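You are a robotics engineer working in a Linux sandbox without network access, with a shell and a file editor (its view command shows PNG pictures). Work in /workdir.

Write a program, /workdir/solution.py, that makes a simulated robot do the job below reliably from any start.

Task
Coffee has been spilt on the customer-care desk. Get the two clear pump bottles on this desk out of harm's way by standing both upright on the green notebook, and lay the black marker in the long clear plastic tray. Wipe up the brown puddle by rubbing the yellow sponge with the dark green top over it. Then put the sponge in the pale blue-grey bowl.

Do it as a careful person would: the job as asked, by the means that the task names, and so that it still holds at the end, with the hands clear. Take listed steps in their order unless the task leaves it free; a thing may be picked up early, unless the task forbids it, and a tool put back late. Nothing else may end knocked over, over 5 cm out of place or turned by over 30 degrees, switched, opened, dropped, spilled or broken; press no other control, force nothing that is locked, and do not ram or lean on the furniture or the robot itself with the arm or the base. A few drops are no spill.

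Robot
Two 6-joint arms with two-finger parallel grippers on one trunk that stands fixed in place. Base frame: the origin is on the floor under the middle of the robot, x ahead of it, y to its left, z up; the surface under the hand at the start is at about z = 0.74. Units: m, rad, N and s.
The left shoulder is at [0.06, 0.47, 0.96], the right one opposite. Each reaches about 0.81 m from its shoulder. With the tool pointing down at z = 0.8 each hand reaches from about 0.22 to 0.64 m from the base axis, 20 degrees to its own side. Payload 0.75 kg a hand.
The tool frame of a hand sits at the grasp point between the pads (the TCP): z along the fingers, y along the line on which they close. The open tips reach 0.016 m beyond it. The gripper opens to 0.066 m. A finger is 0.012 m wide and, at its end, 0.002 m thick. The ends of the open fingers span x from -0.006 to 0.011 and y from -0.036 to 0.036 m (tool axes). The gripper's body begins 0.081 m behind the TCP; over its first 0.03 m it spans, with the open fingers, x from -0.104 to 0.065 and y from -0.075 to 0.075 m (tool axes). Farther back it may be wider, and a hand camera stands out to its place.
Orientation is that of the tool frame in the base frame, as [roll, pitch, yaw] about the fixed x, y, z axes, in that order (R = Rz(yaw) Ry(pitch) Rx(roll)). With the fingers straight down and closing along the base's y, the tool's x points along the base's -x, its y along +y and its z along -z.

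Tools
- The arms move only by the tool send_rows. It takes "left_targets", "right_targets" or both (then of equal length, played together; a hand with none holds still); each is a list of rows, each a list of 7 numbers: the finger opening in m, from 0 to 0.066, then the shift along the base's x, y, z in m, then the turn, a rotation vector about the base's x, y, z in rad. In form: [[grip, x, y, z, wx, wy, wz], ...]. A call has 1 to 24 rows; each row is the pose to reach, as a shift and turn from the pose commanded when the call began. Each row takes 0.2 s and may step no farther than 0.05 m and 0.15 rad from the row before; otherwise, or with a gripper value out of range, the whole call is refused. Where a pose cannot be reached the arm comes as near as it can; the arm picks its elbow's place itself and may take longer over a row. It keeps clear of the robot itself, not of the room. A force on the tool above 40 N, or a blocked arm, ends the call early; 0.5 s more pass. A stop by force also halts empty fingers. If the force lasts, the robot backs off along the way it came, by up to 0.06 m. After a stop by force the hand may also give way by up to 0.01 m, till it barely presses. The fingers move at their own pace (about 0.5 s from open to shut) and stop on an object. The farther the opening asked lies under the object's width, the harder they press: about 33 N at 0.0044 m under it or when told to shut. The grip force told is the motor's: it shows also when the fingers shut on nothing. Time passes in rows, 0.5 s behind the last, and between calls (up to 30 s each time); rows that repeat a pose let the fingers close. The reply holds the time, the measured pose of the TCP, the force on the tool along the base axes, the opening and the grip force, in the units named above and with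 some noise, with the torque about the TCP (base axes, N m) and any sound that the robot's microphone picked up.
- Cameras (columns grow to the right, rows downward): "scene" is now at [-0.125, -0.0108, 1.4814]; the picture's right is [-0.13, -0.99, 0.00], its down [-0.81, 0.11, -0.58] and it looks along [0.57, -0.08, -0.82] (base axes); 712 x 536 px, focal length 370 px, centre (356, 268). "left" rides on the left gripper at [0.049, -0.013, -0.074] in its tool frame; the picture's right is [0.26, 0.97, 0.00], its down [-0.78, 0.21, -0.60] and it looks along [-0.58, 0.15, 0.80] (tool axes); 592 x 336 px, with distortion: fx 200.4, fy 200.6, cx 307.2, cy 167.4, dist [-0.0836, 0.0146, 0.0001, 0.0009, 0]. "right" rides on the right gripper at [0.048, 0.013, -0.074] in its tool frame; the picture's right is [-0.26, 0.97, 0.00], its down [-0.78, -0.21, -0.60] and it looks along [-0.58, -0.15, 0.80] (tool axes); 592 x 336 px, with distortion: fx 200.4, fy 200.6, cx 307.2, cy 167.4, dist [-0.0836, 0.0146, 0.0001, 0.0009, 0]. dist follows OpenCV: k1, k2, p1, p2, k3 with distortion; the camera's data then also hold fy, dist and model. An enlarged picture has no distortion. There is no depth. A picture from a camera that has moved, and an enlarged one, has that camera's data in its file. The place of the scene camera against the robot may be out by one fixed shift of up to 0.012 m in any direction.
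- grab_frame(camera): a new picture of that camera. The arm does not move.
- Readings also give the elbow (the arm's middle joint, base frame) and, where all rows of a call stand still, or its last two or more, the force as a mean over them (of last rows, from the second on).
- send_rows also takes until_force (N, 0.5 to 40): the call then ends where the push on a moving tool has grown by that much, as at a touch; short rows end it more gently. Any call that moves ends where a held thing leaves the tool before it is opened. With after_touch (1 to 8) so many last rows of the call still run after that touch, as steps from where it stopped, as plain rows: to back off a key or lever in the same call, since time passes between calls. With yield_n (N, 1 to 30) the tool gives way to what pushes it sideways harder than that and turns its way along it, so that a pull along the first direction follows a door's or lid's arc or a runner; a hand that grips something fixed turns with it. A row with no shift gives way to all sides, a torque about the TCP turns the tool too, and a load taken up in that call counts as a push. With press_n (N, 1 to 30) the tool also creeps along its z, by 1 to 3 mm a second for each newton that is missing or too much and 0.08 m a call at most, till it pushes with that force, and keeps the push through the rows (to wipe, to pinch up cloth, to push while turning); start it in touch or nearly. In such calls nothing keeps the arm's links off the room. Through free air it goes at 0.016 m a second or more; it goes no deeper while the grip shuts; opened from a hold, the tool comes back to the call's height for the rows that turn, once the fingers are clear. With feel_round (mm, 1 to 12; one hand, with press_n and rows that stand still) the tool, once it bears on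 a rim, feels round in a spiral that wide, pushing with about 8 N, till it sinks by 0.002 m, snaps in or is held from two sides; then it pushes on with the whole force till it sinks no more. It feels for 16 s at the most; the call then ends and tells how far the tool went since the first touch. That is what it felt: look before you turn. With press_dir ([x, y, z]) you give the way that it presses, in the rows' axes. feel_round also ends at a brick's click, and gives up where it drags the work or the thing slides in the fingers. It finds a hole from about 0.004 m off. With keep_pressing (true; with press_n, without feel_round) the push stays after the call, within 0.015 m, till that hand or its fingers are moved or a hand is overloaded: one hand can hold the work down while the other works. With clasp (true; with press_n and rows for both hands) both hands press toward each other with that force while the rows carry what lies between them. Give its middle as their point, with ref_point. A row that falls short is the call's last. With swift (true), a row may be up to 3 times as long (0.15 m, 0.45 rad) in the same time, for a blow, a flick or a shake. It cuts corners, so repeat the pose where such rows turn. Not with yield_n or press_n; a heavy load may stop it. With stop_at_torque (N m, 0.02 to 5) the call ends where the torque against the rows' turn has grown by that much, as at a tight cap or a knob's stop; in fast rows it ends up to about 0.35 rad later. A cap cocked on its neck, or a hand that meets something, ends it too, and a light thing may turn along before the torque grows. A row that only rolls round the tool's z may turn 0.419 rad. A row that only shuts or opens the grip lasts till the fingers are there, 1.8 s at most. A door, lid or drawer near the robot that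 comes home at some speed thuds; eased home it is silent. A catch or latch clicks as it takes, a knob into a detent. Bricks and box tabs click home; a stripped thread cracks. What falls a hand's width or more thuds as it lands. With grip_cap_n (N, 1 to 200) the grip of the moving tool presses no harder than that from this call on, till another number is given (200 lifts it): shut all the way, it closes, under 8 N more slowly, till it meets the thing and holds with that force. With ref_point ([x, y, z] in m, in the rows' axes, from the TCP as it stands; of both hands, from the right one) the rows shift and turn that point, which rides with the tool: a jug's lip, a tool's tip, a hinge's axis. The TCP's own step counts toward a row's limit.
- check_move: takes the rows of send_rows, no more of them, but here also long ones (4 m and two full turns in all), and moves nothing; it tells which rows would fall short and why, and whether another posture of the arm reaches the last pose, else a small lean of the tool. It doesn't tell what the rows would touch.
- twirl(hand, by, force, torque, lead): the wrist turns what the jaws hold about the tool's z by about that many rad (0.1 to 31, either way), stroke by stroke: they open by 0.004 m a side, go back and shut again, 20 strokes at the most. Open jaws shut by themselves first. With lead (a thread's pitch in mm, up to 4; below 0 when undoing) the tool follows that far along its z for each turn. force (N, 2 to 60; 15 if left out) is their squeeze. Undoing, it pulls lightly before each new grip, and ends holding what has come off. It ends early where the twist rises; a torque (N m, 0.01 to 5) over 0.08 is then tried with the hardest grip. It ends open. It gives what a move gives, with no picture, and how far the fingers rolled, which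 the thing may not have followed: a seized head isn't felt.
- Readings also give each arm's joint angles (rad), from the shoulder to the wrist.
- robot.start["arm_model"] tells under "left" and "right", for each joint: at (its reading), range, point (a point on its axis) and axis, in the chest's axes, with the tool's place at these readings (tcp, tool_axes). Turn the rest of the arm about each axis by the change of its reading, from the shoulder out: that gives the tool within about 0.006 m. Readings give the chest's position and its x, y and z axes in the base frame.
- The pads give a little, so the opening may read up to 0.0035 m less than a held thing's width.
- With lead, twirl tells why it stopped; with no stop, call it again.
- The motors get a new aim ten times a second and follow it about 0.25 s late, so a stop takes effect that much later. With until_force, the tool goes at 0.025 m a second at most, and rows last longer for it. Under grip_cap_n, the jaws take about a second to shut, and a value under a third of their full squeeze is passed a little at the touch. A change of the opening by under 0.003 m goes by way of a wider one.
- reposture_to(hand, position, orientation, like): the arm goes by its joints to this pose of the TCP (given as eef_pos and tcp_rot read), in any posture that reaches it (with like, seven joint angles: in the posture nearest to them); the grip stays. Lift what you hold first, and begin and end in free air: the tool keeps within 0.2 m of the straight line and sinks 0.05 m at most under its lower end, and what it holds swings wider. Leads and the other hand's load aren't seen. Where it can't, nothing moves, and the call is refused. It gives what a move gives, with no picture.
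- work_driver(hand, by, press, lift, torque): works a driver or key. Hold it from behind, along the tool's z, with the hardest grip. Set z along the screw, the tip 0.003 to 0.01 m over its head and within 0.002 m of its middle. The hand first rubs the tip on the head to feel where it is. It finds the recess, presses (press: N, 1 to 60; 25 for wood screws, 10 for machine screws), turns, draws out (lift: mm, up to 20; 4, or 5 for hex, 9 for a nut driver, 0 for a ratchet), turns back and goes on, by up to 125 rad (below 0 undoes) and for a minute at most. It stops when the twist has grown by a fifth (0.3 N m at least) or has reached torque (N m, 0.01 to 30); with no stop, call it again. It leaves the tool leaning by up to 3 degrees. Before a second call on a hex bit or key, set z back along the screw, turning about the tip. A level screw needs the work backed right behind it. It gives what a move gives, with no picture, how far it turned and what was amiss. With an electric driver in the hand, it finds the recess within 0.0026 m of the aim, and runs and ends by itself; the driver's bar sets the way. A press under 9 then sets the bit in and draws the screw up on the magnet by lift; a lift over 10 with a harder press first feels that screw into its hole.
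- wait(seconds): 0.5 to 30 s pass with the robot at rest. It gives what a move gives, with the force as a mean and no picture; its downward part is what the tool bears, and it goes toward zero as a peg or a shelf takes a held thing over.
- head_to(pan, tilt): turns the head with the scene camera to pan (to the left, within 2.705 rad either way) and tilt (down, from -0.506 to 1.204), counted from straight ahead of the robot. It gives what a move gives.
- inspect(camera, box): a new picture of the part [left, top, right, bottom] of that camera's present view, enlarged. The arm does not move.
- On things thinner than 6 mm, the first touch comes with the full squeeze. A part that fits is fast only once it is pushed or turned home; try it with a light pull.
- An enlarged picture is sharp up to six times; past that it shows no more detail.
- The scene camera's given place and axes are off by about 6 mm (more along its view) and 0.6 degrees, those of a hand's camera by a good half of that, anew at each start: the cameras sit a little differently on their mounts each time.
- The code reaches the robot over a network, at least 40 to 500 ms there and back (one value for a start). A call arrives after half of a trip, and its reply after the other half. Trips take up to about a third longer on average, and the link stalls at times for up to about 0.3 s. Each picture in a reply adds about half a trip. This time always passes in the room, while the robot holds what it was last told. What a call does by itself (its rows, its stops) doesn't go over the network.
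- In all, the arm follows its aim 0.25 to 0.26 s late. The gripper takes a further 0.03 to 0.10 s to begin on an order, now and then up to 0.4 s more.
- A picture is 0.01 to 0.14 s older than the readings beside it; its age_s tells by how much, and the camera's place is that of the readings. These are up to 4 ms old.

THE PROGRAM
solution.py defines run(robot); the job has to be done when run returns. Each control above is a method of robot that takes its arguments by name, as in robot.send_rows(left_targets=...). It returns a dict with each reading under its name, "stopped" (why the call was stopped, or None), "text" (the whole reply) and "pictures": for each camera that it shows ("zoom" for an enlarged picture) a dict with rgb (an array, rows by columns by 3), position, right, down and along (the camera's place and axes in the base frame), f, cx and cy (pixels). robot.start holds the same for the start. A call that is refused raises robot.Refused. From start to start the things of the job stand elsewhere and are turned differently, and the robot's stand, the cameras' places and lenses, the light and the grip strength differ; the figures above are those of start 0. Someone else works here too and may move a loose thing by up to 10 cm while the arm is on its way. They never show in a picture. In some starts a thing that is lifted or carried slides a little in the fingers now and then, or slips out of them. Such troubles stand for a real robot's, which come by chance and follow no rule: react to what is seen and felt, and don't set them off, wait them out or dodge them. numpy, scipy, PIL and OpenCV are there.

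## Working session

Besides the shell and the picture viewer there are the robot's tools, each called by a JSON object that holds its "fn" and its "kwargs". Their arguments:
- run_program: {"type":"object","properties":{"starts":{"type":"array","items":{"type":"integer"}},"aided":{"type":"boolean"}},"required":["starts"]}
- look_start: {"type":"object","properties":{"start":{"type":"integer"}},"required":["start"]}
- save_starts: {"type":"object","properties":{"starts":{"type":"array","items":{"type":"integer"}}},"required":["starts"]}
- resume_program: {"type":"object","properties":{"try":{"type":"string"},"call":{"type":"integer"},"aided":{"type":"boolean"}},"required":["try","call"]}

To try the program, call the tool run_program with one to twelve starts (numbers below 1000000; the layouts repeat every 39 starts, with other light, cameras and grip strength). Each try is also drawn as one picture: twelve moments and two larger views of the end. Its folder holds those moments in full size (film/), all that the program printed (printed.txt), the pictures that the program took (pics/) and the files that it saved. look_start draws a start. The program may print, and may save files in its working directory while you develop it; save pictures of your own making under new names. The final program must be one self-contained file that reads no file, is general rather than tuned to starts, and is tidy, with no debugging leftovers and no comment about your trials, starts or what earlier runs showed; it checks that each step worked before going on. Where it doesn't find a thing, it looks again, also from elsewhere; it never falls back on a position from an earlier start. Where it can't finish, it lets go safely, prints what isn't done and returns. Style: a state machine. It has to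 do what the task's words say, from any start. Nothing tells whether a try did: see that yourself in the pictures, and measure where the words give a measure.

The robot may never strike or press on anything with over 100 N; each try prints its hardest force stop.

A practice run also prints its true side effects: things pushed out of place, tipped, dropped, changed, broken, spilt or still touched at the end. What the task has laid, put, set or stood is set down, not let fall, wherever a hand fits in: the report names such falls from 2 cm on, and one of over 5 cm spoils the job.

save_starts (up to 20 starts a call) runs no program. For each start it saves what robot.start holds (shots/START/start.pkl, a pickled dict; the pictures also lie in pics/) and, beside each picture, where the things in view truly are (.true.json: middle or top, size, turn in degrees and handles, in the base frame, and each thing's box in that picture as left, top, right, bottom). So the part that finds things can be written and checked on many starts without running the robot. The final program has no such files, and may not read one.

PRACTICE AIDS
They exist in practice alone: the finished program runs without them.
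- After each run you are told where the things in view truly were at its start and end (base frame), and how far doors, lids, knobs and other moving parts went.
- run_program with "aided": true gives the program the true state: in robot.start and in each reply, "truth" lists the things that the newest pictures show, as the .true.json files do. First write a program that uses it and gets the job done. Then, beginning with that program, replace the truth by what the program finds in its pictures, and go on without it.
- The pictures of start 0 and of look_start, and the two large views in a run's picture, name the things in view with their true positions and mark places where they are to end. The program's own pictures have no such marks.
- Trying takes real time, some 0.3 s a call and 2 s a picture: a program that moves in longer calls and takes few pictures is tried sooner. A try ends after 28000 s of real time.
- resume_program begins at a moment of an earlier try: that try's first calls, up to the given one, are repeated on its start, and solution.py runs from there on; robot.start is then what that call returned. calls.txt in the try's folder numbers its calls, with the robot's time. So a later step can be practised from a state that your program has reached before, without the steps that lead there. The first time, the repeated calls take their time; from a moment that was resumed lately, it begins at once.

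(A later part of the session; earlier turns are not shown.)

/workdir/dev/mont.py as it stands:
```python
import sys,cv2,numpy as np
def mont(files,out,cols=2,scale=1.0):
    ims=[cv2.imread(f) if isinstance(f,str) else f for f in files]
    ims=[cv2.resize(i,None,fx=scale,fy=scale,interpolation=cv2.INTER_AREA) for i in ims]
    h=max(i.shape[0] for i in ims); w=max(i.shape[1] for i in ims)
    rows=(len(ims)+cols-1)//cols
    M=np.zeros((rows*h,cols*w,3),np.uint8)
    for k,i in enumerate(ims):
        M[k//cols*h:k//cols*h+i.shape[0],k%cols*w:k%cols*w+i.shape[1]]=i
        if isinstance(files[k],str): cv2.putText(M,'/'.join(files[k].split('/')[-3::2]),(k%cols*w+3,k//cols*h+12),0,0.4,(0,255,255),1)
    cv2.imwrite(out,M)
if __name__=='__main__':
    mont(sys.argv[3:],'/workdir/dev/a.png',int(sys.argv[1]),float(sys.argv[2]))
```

{"fn": "run_program", "kwargs": {"starts": [0,39,78], "aided": true}}

```text
start 0: the program ran to its end; ended at 116 s after 93 calls; force stops 0; side effects: sponge was laid on the spill, not wiped over it; picture: runs/004_start0/film.png
truly, at the start (base frame, m): front sanitizer bottle middle [0.547, 0.009, 0.835], turned 172.0 degrees; notebook middle [0.369, 0.113, 0.746], turned -45.0 degrees; back sanitizer bottle middle [0.643, -0.13, 0.831], turned 67.0 degrees; marker middle [0.48, -0.283, 0.749], turned -180.0 degrees; acrylic pen tray top [0.402, -0.38, 0.743], turned 180.0 degrees; sponge middle [0.285, -0.076, 0.756]; plastic bowl middle [0.342, -0.224, 0.768], turned -165.0 degrees; mug middle [0.59, 0.68, 0.787], turned 20.0 degrees; front sanitizer bottle pump middle [0.55, 0.011, 0.95], slid to -0.0 (shut 0.0, open 0.013); back sanitizer bottle pump middle [0.644, -0.126, 0.942], slid to -0.0 (shut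 0.0, open 0.013); acrylic pen tray middle [0.402, -0.38, 0.764], turned 180.0 degrees; marker cap middle [0.479, -0.331, 0.75], turned -180.0 degrees; coaching phone speaker key middle [0.641, 0.781, 0.78], slid to 0.0 (shut 0.0, open 0.002); coaching phone mute key middle [0.659, 0.781, 0.801], slid to 0.0 (shut 0.0, open 0.002); coaching phone hold key middle [0.677, 0.781, 0.823], slid to 0.0 (shut 0.0, open 0.002); coaching phone hash key middle [0.641, 0.815, 0.78], slid to 0.0 (shut 0.0, open 0.002)
truly, at the end (base frame, m): front sanitizer bottle middle [0.547, 0.009, 0.835], turned 172.0 degrees; notebook middle [0.369, 0.113, 0.746], turned -45.0 degrees; back sanitizer bottle middle [0.643, -0.13, 0.831], turned 67.0 degrees; marker middle [0.48, -0.283, 0.749], turned -180.0 degrees; acrylic pen tray top [0.402, -0.38, 0.743], turned 180.0 degrees; sponge middle [0.285, -0.076, 0.756]; plastic bowl middle [0.342, -0.224, 0.768], turned -165.0 degrees; acrylic pen tray middle [0.402, -0.38, 0.764], turned 180.0 degrees; marker cap middle [0.479, -0.331, 0.75], turned -180.0 degrees; mug middle [0.59, 0.68, 0.787], turned 20.0 degrees; control key middle [0.591, -0.384, 0.754], slid to 0.0 (shut 0.0, open 0.003)
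truly, parts that move: front sanitizer bottle pump slides from 0 (shut) to 13 (open) mm: -0 at the start, -0 to -0 on the way, -0 at the end; back sanitizer bottle pump slides from 0 (shut) to 13 (open) mm: -0 at the start, -0 to -0 on the way, -0 at the end; coaching phone speaker key slides from 0 (shut) to 2 (open) mm: 0 at the start, 0 to 0 on the way, 0 at the end; coaching phone mute key slides from 0 (shut) to 2 (open) mm: 0 at the start, 0 to 0 on the way, 0 at the end; coaching phone hold key slides from 0 (shut) to 2 (open) mm: 0 at the start, 0 to 0 on the way, 0 at the end; coaching phone hash key slides from 0 (shut) to 2 (open) mm: 0 at the start, 0 to 0 on the way, 0 at the end; coaching phone six key slides from 0 (shut) to 2 (open) mm: 0 at the start, 0 to 0 on the way, 0 at the end; control key slides from 0 (shut) to 3 (open) mm: 0 at the start, 0 to 0 on the way, 0 at the end
0016  0.0004] [-0.1 -0.  -0.2]
 right t 57.3 p [ 0.3018 -0.0807  0.9207] rpy [-3.140e+00 -2.000e-03 -2.124e+00] F [ -9.4 -14.8  -2.4] T [ 0.31 -0.09 -0.04] gap 0.0659 0.2 q [ 1.016  0.407  0.     1.475 -0.002  1.264 -0.002] []
err [ 0.0011 -0.0004 -0.0008] [-1.  -0.4  0.5]
 right t 61.0 p [ 0.3011 -0.0801  0.9194] rpy [-3.124  0.007  3.12 ] F [ -8.7 -16.1  -3. ] T [ 0.31 -0.11 -0.01] gap 0.0659 0.0 q [ 1.023  0.414  0.     1.468 -0.014  1.272  1.047] []
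err [-0.0011  0.      0.    ] [-0.6  1.7 -0.3]
 right t 66.6 p [ 0.2992 -0.0801  0.9203] rpy [ 3.11e+00  2.00e-03 -1.08e+00] F [ -9.  -15.6  -2.4] T [ 0.31 -0.08 -0.07] gap 0.0659 0.1 q [ 1.012  0.419  0.     1.456  0.017  1.293 -1.054] []
err [ 0.0016  0.0025 -0.0018] [-1.3 -0.4 -0. ]
 right t 75.0 p [ 0.3014 -0.0776  0.9181] rpy [3.14  0.024 1.717] F [3.4 4.  0.8] T [ 0.04 -0.14  0.08] gap 0.0659 0.0 q [ 1.026  0.428  0.     1.452 -0.017  1.281  2.456] []
err [ 5.0e-04  2.6e-03 -1.0e-04] [ 0.3  0.8 -0.1]
 right t 81.3 p [ 0.4004 -0.0776  0.8597] rpy [ 3.128 -0.006 -2.288] F [ 0.1 -0.6  2.1] T [ 0.12  0.04 -0.11] gap 0.0659 0.0 q [ 0.85   0.686  0.     1.206  0.014  1.255 -0.009] []
err [ 0.0002  0.0024 -0.011 ] [-0.   2.  -0.2]
 right t 84.8 p [ 0.4804 -0.2781  0.8892] rpy [ 3.105e+00  2.000e-03 -1.496e+00] F [17.6  8.  -3.9] T [ 0.22 -0.26 -0.07] gap 0.0659 0.0 q [ 0.422  0.475  0.     1.475  0.014  1.225 -1.229] []
err [ 0.0001 -0.0062  0.0017] [-2.6 -0.6 -0.6]
 right t 88.4 p [ 0.3504 -0.0553  0.9225] rpy [-3.103  0.409 -2.168] F [-3.6 -5.4 -3.3] T [-0.24  0.3  -0.04] gap 0.0659 0.1 q [ 0.976  0.323  0.     1.658 -0.058  0.752  0.044] []
err [-2.e-04  5.e-04  1.e-04] [-0.8 -0.3 -0.5]
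 right t 95.9 p [3.498e-01 3.000e-04 9.197e-01] rpy [ 2.956 -0.756  1.264] F [2.  0.6 4.9] T [-0.2   0.16 -0.03] gap 0.0659 0.0 q [ 1.026  0.347  0.     1.784 -0.087  0.237  3.053] []
err [-0.0005  0.0017 -0.0005] [-1.4 -0.8 -0.5]
 right t 103.5 p [0.3494 0.1319 0.9196] rpy [ 2.946 -0.749  1.372] F [ -7.2 -17.8  -0.9] T [ 0.29 -0.05  0.  ] gap 0.0659 0.1 q [ 1.131  0.714  0.     1.145 -0.059  0.515  3.018] []
err [-2.5e-03 -5.2e-03 -1.0e-04] [-0.3  1.7  1.3]
 right t 111.1 p [ 0.2976 -0.2051  0.9001] rpy [ 3.123  0.503 -2.287] F [ 1.  -1.8 -2.1] T [-0.17  0.31 -0.01] gap 0.0659 0.0 q [ 0.819 -0.106  0.     2.36   0.099  0.389 -0.126] []
park right t 115.6 p [ 0.3288 -0.5172  1.0906] rpy [ 3.14   0.03  -3.142] F [-10.6   2.9 -10.4] T [ 0.06 -0.27 -0.01] gap 0.0659 0.1 q [-0.18  -0.3    0.     1.784  0.007  1.63  -0.18 ] []

start 39: the program ran to its end; ended at 149 s after 93 calls; force stops 0; side effects: sponge was laid on the spill, not wiped over it; picture: runs/004_start39/film.png
truly, at the start (base frame, m): front sanitizer bottle middle [0.547, 0.009, 0.835], turned 172.0 degrees; notebook middle [0.369, 0.113, 0.746], turned -45.0 degrees; back sanitizer bottle middle [0.643, -0.13, 0.831], turned 67.0 degrees; marker middle [0.48, -0.283, 0.749], turned -180.0 degrees; acrylic pen tray top [0.402, -0.38, 0.743], turned 180.0 degrees; sponge middle [0.285, -0.076, 0.756]; plastic bowl middle [0.342, -0.224, 0.768], turned -165.0 degrees; mug middle [0.59, 0.68, 0.787], turned 20.0 degrees; acrylic pen tray middle [0.402, -0.38, 0.764], turned 180.0 degrees; coaching phone speaker key middle [0.641, 0.781, 0.78], slid to 0.0 (shut 0.0, open 0.002); coaching phone mute key middle [0.659, 0.781, 0.801], slid to 0.0 (shut 0.0, open 0.002); coaching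 phone hold key middle [0.677, 0.781, 0.823], slid to 0.0 (shut 0.0, open 0.002); marker cap middle [0.479, -0.331, 0.75], turned -180.0 degrees; coaching phone hash key middle [0.641, 0.815, 0.78], slid to 0.0 (shut 0.0, open 0.002); coaching phone nine key middle [0.653, 0.815, 0.795], slid to 0.0 (shut 0.0, open 0.002); coaching phone six key middle [0.665, 0.815, 0.809], slid to 0.0 (shut 0.0, open 0.002)
truly, at the end (base frame, m): front sanitizer bottle middle [0.547, 0.009, 0.835], turned 172.0 degrees; notebook middle [0.369, 0.113, 0.746], turned -45.0 degrees; back sanitizer bottle middle [0.643, -0.13, 0.831], turned 67.0 degrees; marker middle [0.48, -0.283, 0.749], turned -180.0 degrees; acrylic pen tray top [0.402, -0.38, 0.743], turned 180.0 degrees; sponge middle [0.285, -0.076, 0.756]; plastic bowl middle [0.342, -0.224, 0.768], turned -165.0 degrees; acrylic pen tray middle [0.402, -0.38, 0.764], turned 180.0 degrees; marker cap middle [0.479, -0.331, 0.75], turned -180.0 degrees; mug middle [0.59, 0.68, 0.787], turned 20.0 degrees; control key middle [0.591, -0.384, 0.754], slid to 0.0 (shut 0.0, open 0.003)
truly, parts that move: coaching phone speaker key slides from 0 (shut) to 2 (open) mm: 0 at the start, 0 to 0 on the way, 0 at the end; coaching phone mute key slides from 0 (shut) to 2 (open) mm: 0 at the start, 0 to 0 on the way, 0 at the end; coaching phone hold key slides from 0 (shut) to 2 (open) mm: 0 at the start, 0 to 0 on the way, 0 at the end; coaching phone hash key slides from 0 (shut) to 2 (open) mm: 0 at the start, 0 to 0 on the way, 0 at the end; coaching phone nine key slides from 0 (shut) to 2 (open) mm: 0 at the start, 0 to 0 on the way, 0 at the end; coaching phone six key slides from 0 (shut) to 2 (open) mm: 0 at the start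, 0 to 0 on the way, 0 at the end; back sanitizer bottle pump slides from 0 (shut) to 13 (open) mm: -0 at the start, -0 to -0 on the way, -0 at the end; front sanitizer bottle pump slides from 0 (shut) to 13 (open) mm: -0 at the start, -0 to -0 on the way, -0 at the end

err [ 0.0043 -0.0014 -0.0012] [-0.1 -0.  -0.3]
 right t 74.3 p [ 0.3044 -0.081   0.9189] rpy [-3.140e+00 -2.000e-03 -2.122e+00] F [ -6.6 -11.8  -1.1] T [-0.23  0.07 -0.05] gap 0.0659 0.0 q [ 1.011  0.412  0.     1.473 -0.002  1.26  -0.009] []
err [-0.0013  0.0005 -0.0005] [-1.  -0.4  0.2]
 right t 79.4 p [ 0.2987 -0.0794  0.9196] rpy [-3.124  0.007  3.115] F [ -5.9 -10.5  -1.6] T [ 0.32 -0.08  0.04] gap 0.0659 0.0 q [ 1.028  0.412  0.     1.47  -0.014  1.272  1.058] []
err [0.0002 0.0005 0.0015] [-0.9  1.6 -0.3]
 right t 86.2 p [ 0.3003 -0.0793  0.9214] rpy [ 3.110e+00  2.000e-03 -1.075e+00] F [-3.6 -6.1  1. ] T [-0.29  0.12 -0.02] gap 0.0659 0.1 q [ 1.012  0.422  0.     1.447  0.016  1.3   -1.059] []
err [ 0.0003  0.0017 -0.0033] [-1.3 -0.3  0.2]
 right t 96.3 p [ 0.3002 -0.0784  0.9166] rpy [3.14  0.023 1.719] F [3.4 4.7 0.2] T [ 0.01 -0.08  0.08] gap 0.0659 0.0 q [ 1.026  0.422  0.     1.463 -0.016  1.272  2.452] []
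err [0.0007 0.0017 0.0005] [-0.1  1.1 -0.1]
 right t 104.5 p [ 0.401  -0.0781  0.8607] rpy [ 3.127 -0.012 -2.29 ] F [-14.4 -15.4  -0.7] T [ 0.16 -0.29 -0.02] gap 0.0659 0.0 q [ 0.848  0.689  0.     1.196  0.016  1.269 -0.009] []
err [ 0.0006  0.0033 -0.0124] [ 0.2  2.2 -0.2]
 right t 109.4 p [ 0.4801 -0.2773  0.8878] rpy [ 3.1    0.007 -1.495] F [11.7  5.8 -4.9] T [ 0.15 -0.24 -0.05] gap 0.0659 0.0 q [ 0.421  0.48   0.     1.471  0.021  1.229 -1.234] []
err [ 0.001  -0.0066 -0.0007] [-2.5 -0.5 -0.3]
 right t 114.4 p [ 0.351  -0.0556  0.9201] rpy [-3.101  0.409 -2.166] F [ 0.9 -1.2 -2.9] T [-0.22  0.23  0.  ] gap 0.0659 0.1 q [ 0.974  0.326  0.     1.662 -0.058  0.747  0.04 ] []
err [-0.0009  0.0009  0.    ] [-0.5 -0.3  0.2]
 right t 123.8 p [3.487e-01 4.000e-04 9.191e-01] rpy [ 2.964 -0.763  1.269] F [0.3 3.  5.9] T [-0.28  0.1   0.01] gap 0.0659 0.0 q [ 1.023  0.347  0.     1.787 -0.026  0.229  2.99 ] []
err [ 0.      0.0005 -0.001 ] [-1.7 -0.6 -0.3]
 right t 133.2 p [0.3501 0.1306 0.9191] rpy [ 2.944 -0.743  1.373] F [ -4.8 -11.3   2.6] T [-0.26  0.18 -0.01] gap 0.0659 0.1 q [ 1.129  0.712  0.     1.145 -0.058  0.52   3.011] []
err [-0.0044 -0.0056 -0.0021] [-0.2  1.9  0.8]
 right t 142.6 p [ 0.2956 -0.2051  0.8983] rpy [ 3.117  0.501 -2.295] F [-0.3 -2.6 -6.2] T [ 0.22 -0.14 -0.04] gap 0.0659 0.1 q [ 0.824 -0.106  0.     2.367  0.094  0.384 -0.106] []
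park right t 148.8 p [ 0.3277 -0.5171  1.0911] rpy [-3.141  0.031 -3.133] F [-10.7   2.1  -9.8] T [ 0.06 -0.31 -0.03] gap 0.0659 0.1 q [-0.178 -0.305  0.     1.787  0.005  1.63  -0.187] []

start 78: the program ran to its end; ended at 122 s after 93 calls; force stops 0; side effects: sponge was laid on the spill, not wiped over it; picture: runs/004_start78/film.png
truly, at the start (base frame, m): front sanitizer bottle middle [0.547, 0.009, 0.835], turned 172.0 degrees; notebook middle [0.369, 0.113, 0.746], turned -45.0 degrees; back sanitizer bottle middle [0.643, -0.13, 0.831], turned 67.0 degrees; marker middle [0.48, -0.283, 0.749], turned -180.0 degrees; acrylic pen tray top [0.403, -0.38, 0.743], turned -180.0 degrees; sponge middle [0.285, -0.076, 0.756]; plastic bowl middle [0.342, -0.224, 0.768], turned -165.0 degrees; mug middle [0.59, 0.68, 0.787], turned 20.0 degrees; acrylic pen tray middle [0.403, -0.38, 0.764], turned -180.0 degrees; marker cap middle [0.479, -0.33, 0.75], turned -180.0 degrees; coaching phone speaker key middle [0.641, 0.781, 0.78], slid to 0.0 (shut 0.0, open 0.002); coaching phone mute key middle [0.658, 0.781, 0.801], slid to 0.0 (shut 0.0, open 0.002); back sanitizer bottle pump middle [0.644, -0.126, 0.942], slid to -0.0 (shut 0.0, open 0.013); coaching phone hold key middle [0.676, 0.781, 0.823], slid to 0.0 (shut 0.0, open 0.002); coaching phone hash key middle [0.641, 0.815, 0.78], slid to 0.0 (shut 0.0, open 0.002); coaching phone nine key middle [0.653, 0.815, 0.795], slid to 0.0 (shut 0.0, open 0.002)
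truly, at the end (base frame, m): front sanitizer bottle middle [0.547, 0.009, 0.835], turned 172.0 degrees; notebook middle [0.369, 0.113, 0.746], turned -45.0 degrees; back sanitizer bottle middle [0.643, -0.13, 0.831], turned 67.0 degrees; marker middle [0.48, -0.283, 0.749], turned -180.0 degrees; acrylic pen tray top [0.403, -0.38, 0.743], turned -180.0 degrees; sponge middle [0.285, -0.076, 0.756]; plastic bowl middle [0.342, -0.224, 0.768], turned -165.0 degrees; acrylic pen tray middle [0.403, -0.38, 0.764], turned -180.0 degrees; marker cap middle [0.479, -0.33, 0.75], turned -180.0 degrees; mug middle [0.59, 0.68, 0.787], turned 20.0 degrees
truly, parts that move: coaching phone speaker key slides from 0 (shut) to 2 (open) mm: 0 at the start, 0 to 0 on the way, 0 at the end; coaching phone mute key slides from 0 (shut) to 2 (open) mm: 0 at the start, 0 to 0 on the way, 0 at the end; back sanitizer bottle pump slides from 0 (shut) to 13 (open) mm: -0 at the start, -0 to -0 on the way, -0 at the end; coaching phone hold key slides from 0 (shut) to 2 (open) mm: 0 at the start, 0 to 0 on the way, 0 at the end; coaching phone hash key slides from 0 (shut) to 2 (open) mm: 0 at the start, 0 to 0 on the way, 0 at the end; coaching phone nine key slides from 0 (shut) to 2 (open) mm: 0 at the start, 0 to 0 on the way, 0 at the end; control key slides from 0 (shut) to 3 (open) mm: 0 at the start, 0 to 0 on the way, 0 at the end; shift key slides from 0 (shut) to 3 (open) mm: 0 at the start, 0 to 0 on the way, 0 at the end
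r [ 0.0039  0.0004 -0.001 ] [ 0.  -0.1  0. ]
 right t 60.3 p [ 0.3041 -0.0791  0.9193] rpy [-3.14e+00  2.00e-03 -2.12e+00] F [-10.2 -15.5  -2.8] T [ 0.34 -0.07 -0.03] gap 0.0659 0.0 q [ 1.014  0.414  0.     1.468 -0.002  1.258 -0.007] []
err [ 0.0002  0.0023 -0.0011] [-0.7 -0.5  0.4]
 right t 64.4 p [ 0.2994 -0.0782  0.919 ] rpy [-3.126  0.007  3.115] F [-3.  -5.2 -0.6] T [ 0.3  -0.02  0.01] gap 0.0659 0.0 q [ 1.028  0.415  0.     1.466 -0.014  1.271  1.058] []
err [-0.001  -0.001   0.0002] [-0.9  1.3 -0.1]
 right t 70.1 p [ 0.2991 -0.0809  0.9203] rpy [ 3.114e+00 -2.000e-03 -1.072e+00] F [-5.8 -9.4 -1.4] T [ 0.12 -0.08 -0.04] gap 0.0659 0.0 q [ 1.014  0.415  0.     1.461  0.012  1.29  -1.059] []
err [ 0.0011  0.0019 -0.0004] [-0.9 -0.4 -0.1]
 right t 78.8 p [ 0.3009 -0.0781  0.9196] rpy [3.136 0.019 1.714] F [-3.1 -7.7 -0.7] T [ 0.32 -0.09 -0.01] gap 0.0659 0.1 q [ 1.026  0.417  0.     1.459 -0.016  1.274  2.457] []
err [ 0.0007  0.0007 -0.0011] [-0.  1. -0.]
 right t 85.5 p [ 0.4009 -0.0792  0.859 ] rpy [ 3.128 -0.01  -2.285] F [-15.1 -15.2  -1.2] T [ 0.18 -0.25 -0.04] gap 0.0659 0.1 q [ 0.848  0.688  0.     1.206  0.014  1.26  -0.012] []
err [ 0.0005  0.0015 -0.0123] [ 0.2  2.1 -0.3]
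 right t 89.4 p [ 0.4796 -0.2791  0.8881] rpy [ 3.104e+00  3.000e-03 -1.501e+00] F [17.6  7.9 -2.9] T [ 0.1  -0.14 -0.07] gap 0.0659 0.1 q [ 0.419  0.473  0.     1.482  0.017  1.222 -1.229] []
err [ 0.0003 -0.0062 -0.0007] [-2.6 -0.5 -0.3]
 right t 93.3 p [ 0.35   -0.0552  0.9203] rpy [-3.105  0.405 -2.164] F [-3.3 -6.2 -4.4] T [-0.26  0.25 -0.02] gap 0.0659 0.1 q [ 0.976  0.328  0.     1.658 -0.052  0.752  0.035] []
err [-0.0013  0.0017 -0.0002] [-1.  -0.3  0.2]
 right t 101.2 p [0.349  0.0012 0.9193] rpy [ 2.96  -0.756  1.264] F [1.  0.4 4.4] T [ 0.    0.09 -0.01] gap 0.0659 0.1 q [ 1.028  0.351  0.     1.778 -0.072  0.239  3.039] []
err [-3.0e-04  2.4e-03  1.0e-04] [-1.6 -0.7 -0.5]
 right t 109.5 p [0.3498 0.1331 0.9205] rpy [ 2.944 -0.749  1.374] F [-4.8 -8.6  2.2] T [-0.37  0.03  0.  ] gap 0.0659 0.1 q [ 1.133  0.717  0.     1.134 -0.061  0.52   3.018] []
err [-1.9e-03 -4.9e-03  1.0e-04] [-0.2  1.9  0.6]
 right t 117.3 p [ 0.2982 -0.2047  0.9005] rpy [ 3.119  0.499 -2.294] F [-3.1 -4.6 -6.7] T [ 0.24 -0.16 -0.09] gap 0.0659 0.2 q [ 0.819 -0.103  0.     2.354  0.098  0.396 -0.117] []
park right t 122.2 p [ 0.3284 -0.5183  1.0931] rpy [ 3.141  0.03  -3.137] F [-11.    1.7 -10.2] T [ 0.04 -0.31  0.  ] gap 0.0659 0.0 q [-0.182 -0.298  0.     1.775  0.005  1.637 -0.187] []
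```

```bash
cd /workdir/dev; ls ../runs/004_start0/pics/*.png | wc -l; python3 mont.py 3 0.9 $(ls ../runs/004_start0/pics/*_right.png | tail -n +2) ; cp a.png b.png;  python3 mont.py 4 0.55 $(ls ../runs/004_start0/pics/*_zoom.png | tail -n 12); grep -v '^ ' ../runs/004_start0/printed.txt | cut -c1-100 | head -14
```

```text
42
park left t 2.5 p [0.3348 0.5238 1.0896] rpy [ 3.128  0.018 -3.141] F [12.6  2.8  5.4] T [ 0.05 -0.3
park right t 5.9 p [ 0.3329 -0.5182  1.0789] rpy [ 3.131 -0.007  3.141] F [ 9.2 -1.4  3.8] T [-0.15 
err [-0.007   0.0021  0.0019] [ 0.4 -0.2  0.2]
err [ 0.0037  0.0012 -0.0039] [-0.1 -0.2  0.2]
err [-0.0012 -0.0001 -0.001 ] [ 1.1 -0.1 -0.5]
err [ 0.0002  0.0026 -0.0034] [ 1.9 -0.7  0.2]
err [-0.0024  0.0012 -0.0201] [ 2.1  1.8 -0.5]
err [ 0.0013 -0.0054  0.0203] [-0.9 -0.8 -0. ]
err [-0.0004 -0.0009 -0.0007] [ 1.4 -0.5  0.7]
park left t 50.4 p [0.3281 0.5183 1.112 ] rpy [-3.079e+00 -2.000e-03  3.141e+00] F [-11.1  -3.2 -11.
err [-0.0081 -0.0058  0.0026] [ 0.4  0.  -0.5]
err [ 0.0019 -0.0016  0.0004] [-0.1 -0.  -0.2]
err [ 0.0011 -0.0004 -0.0008] [-1.  -0.4  0.5]
err [-0.0011  0.      0.    ] [-0.6  1.7 -0.3]
```

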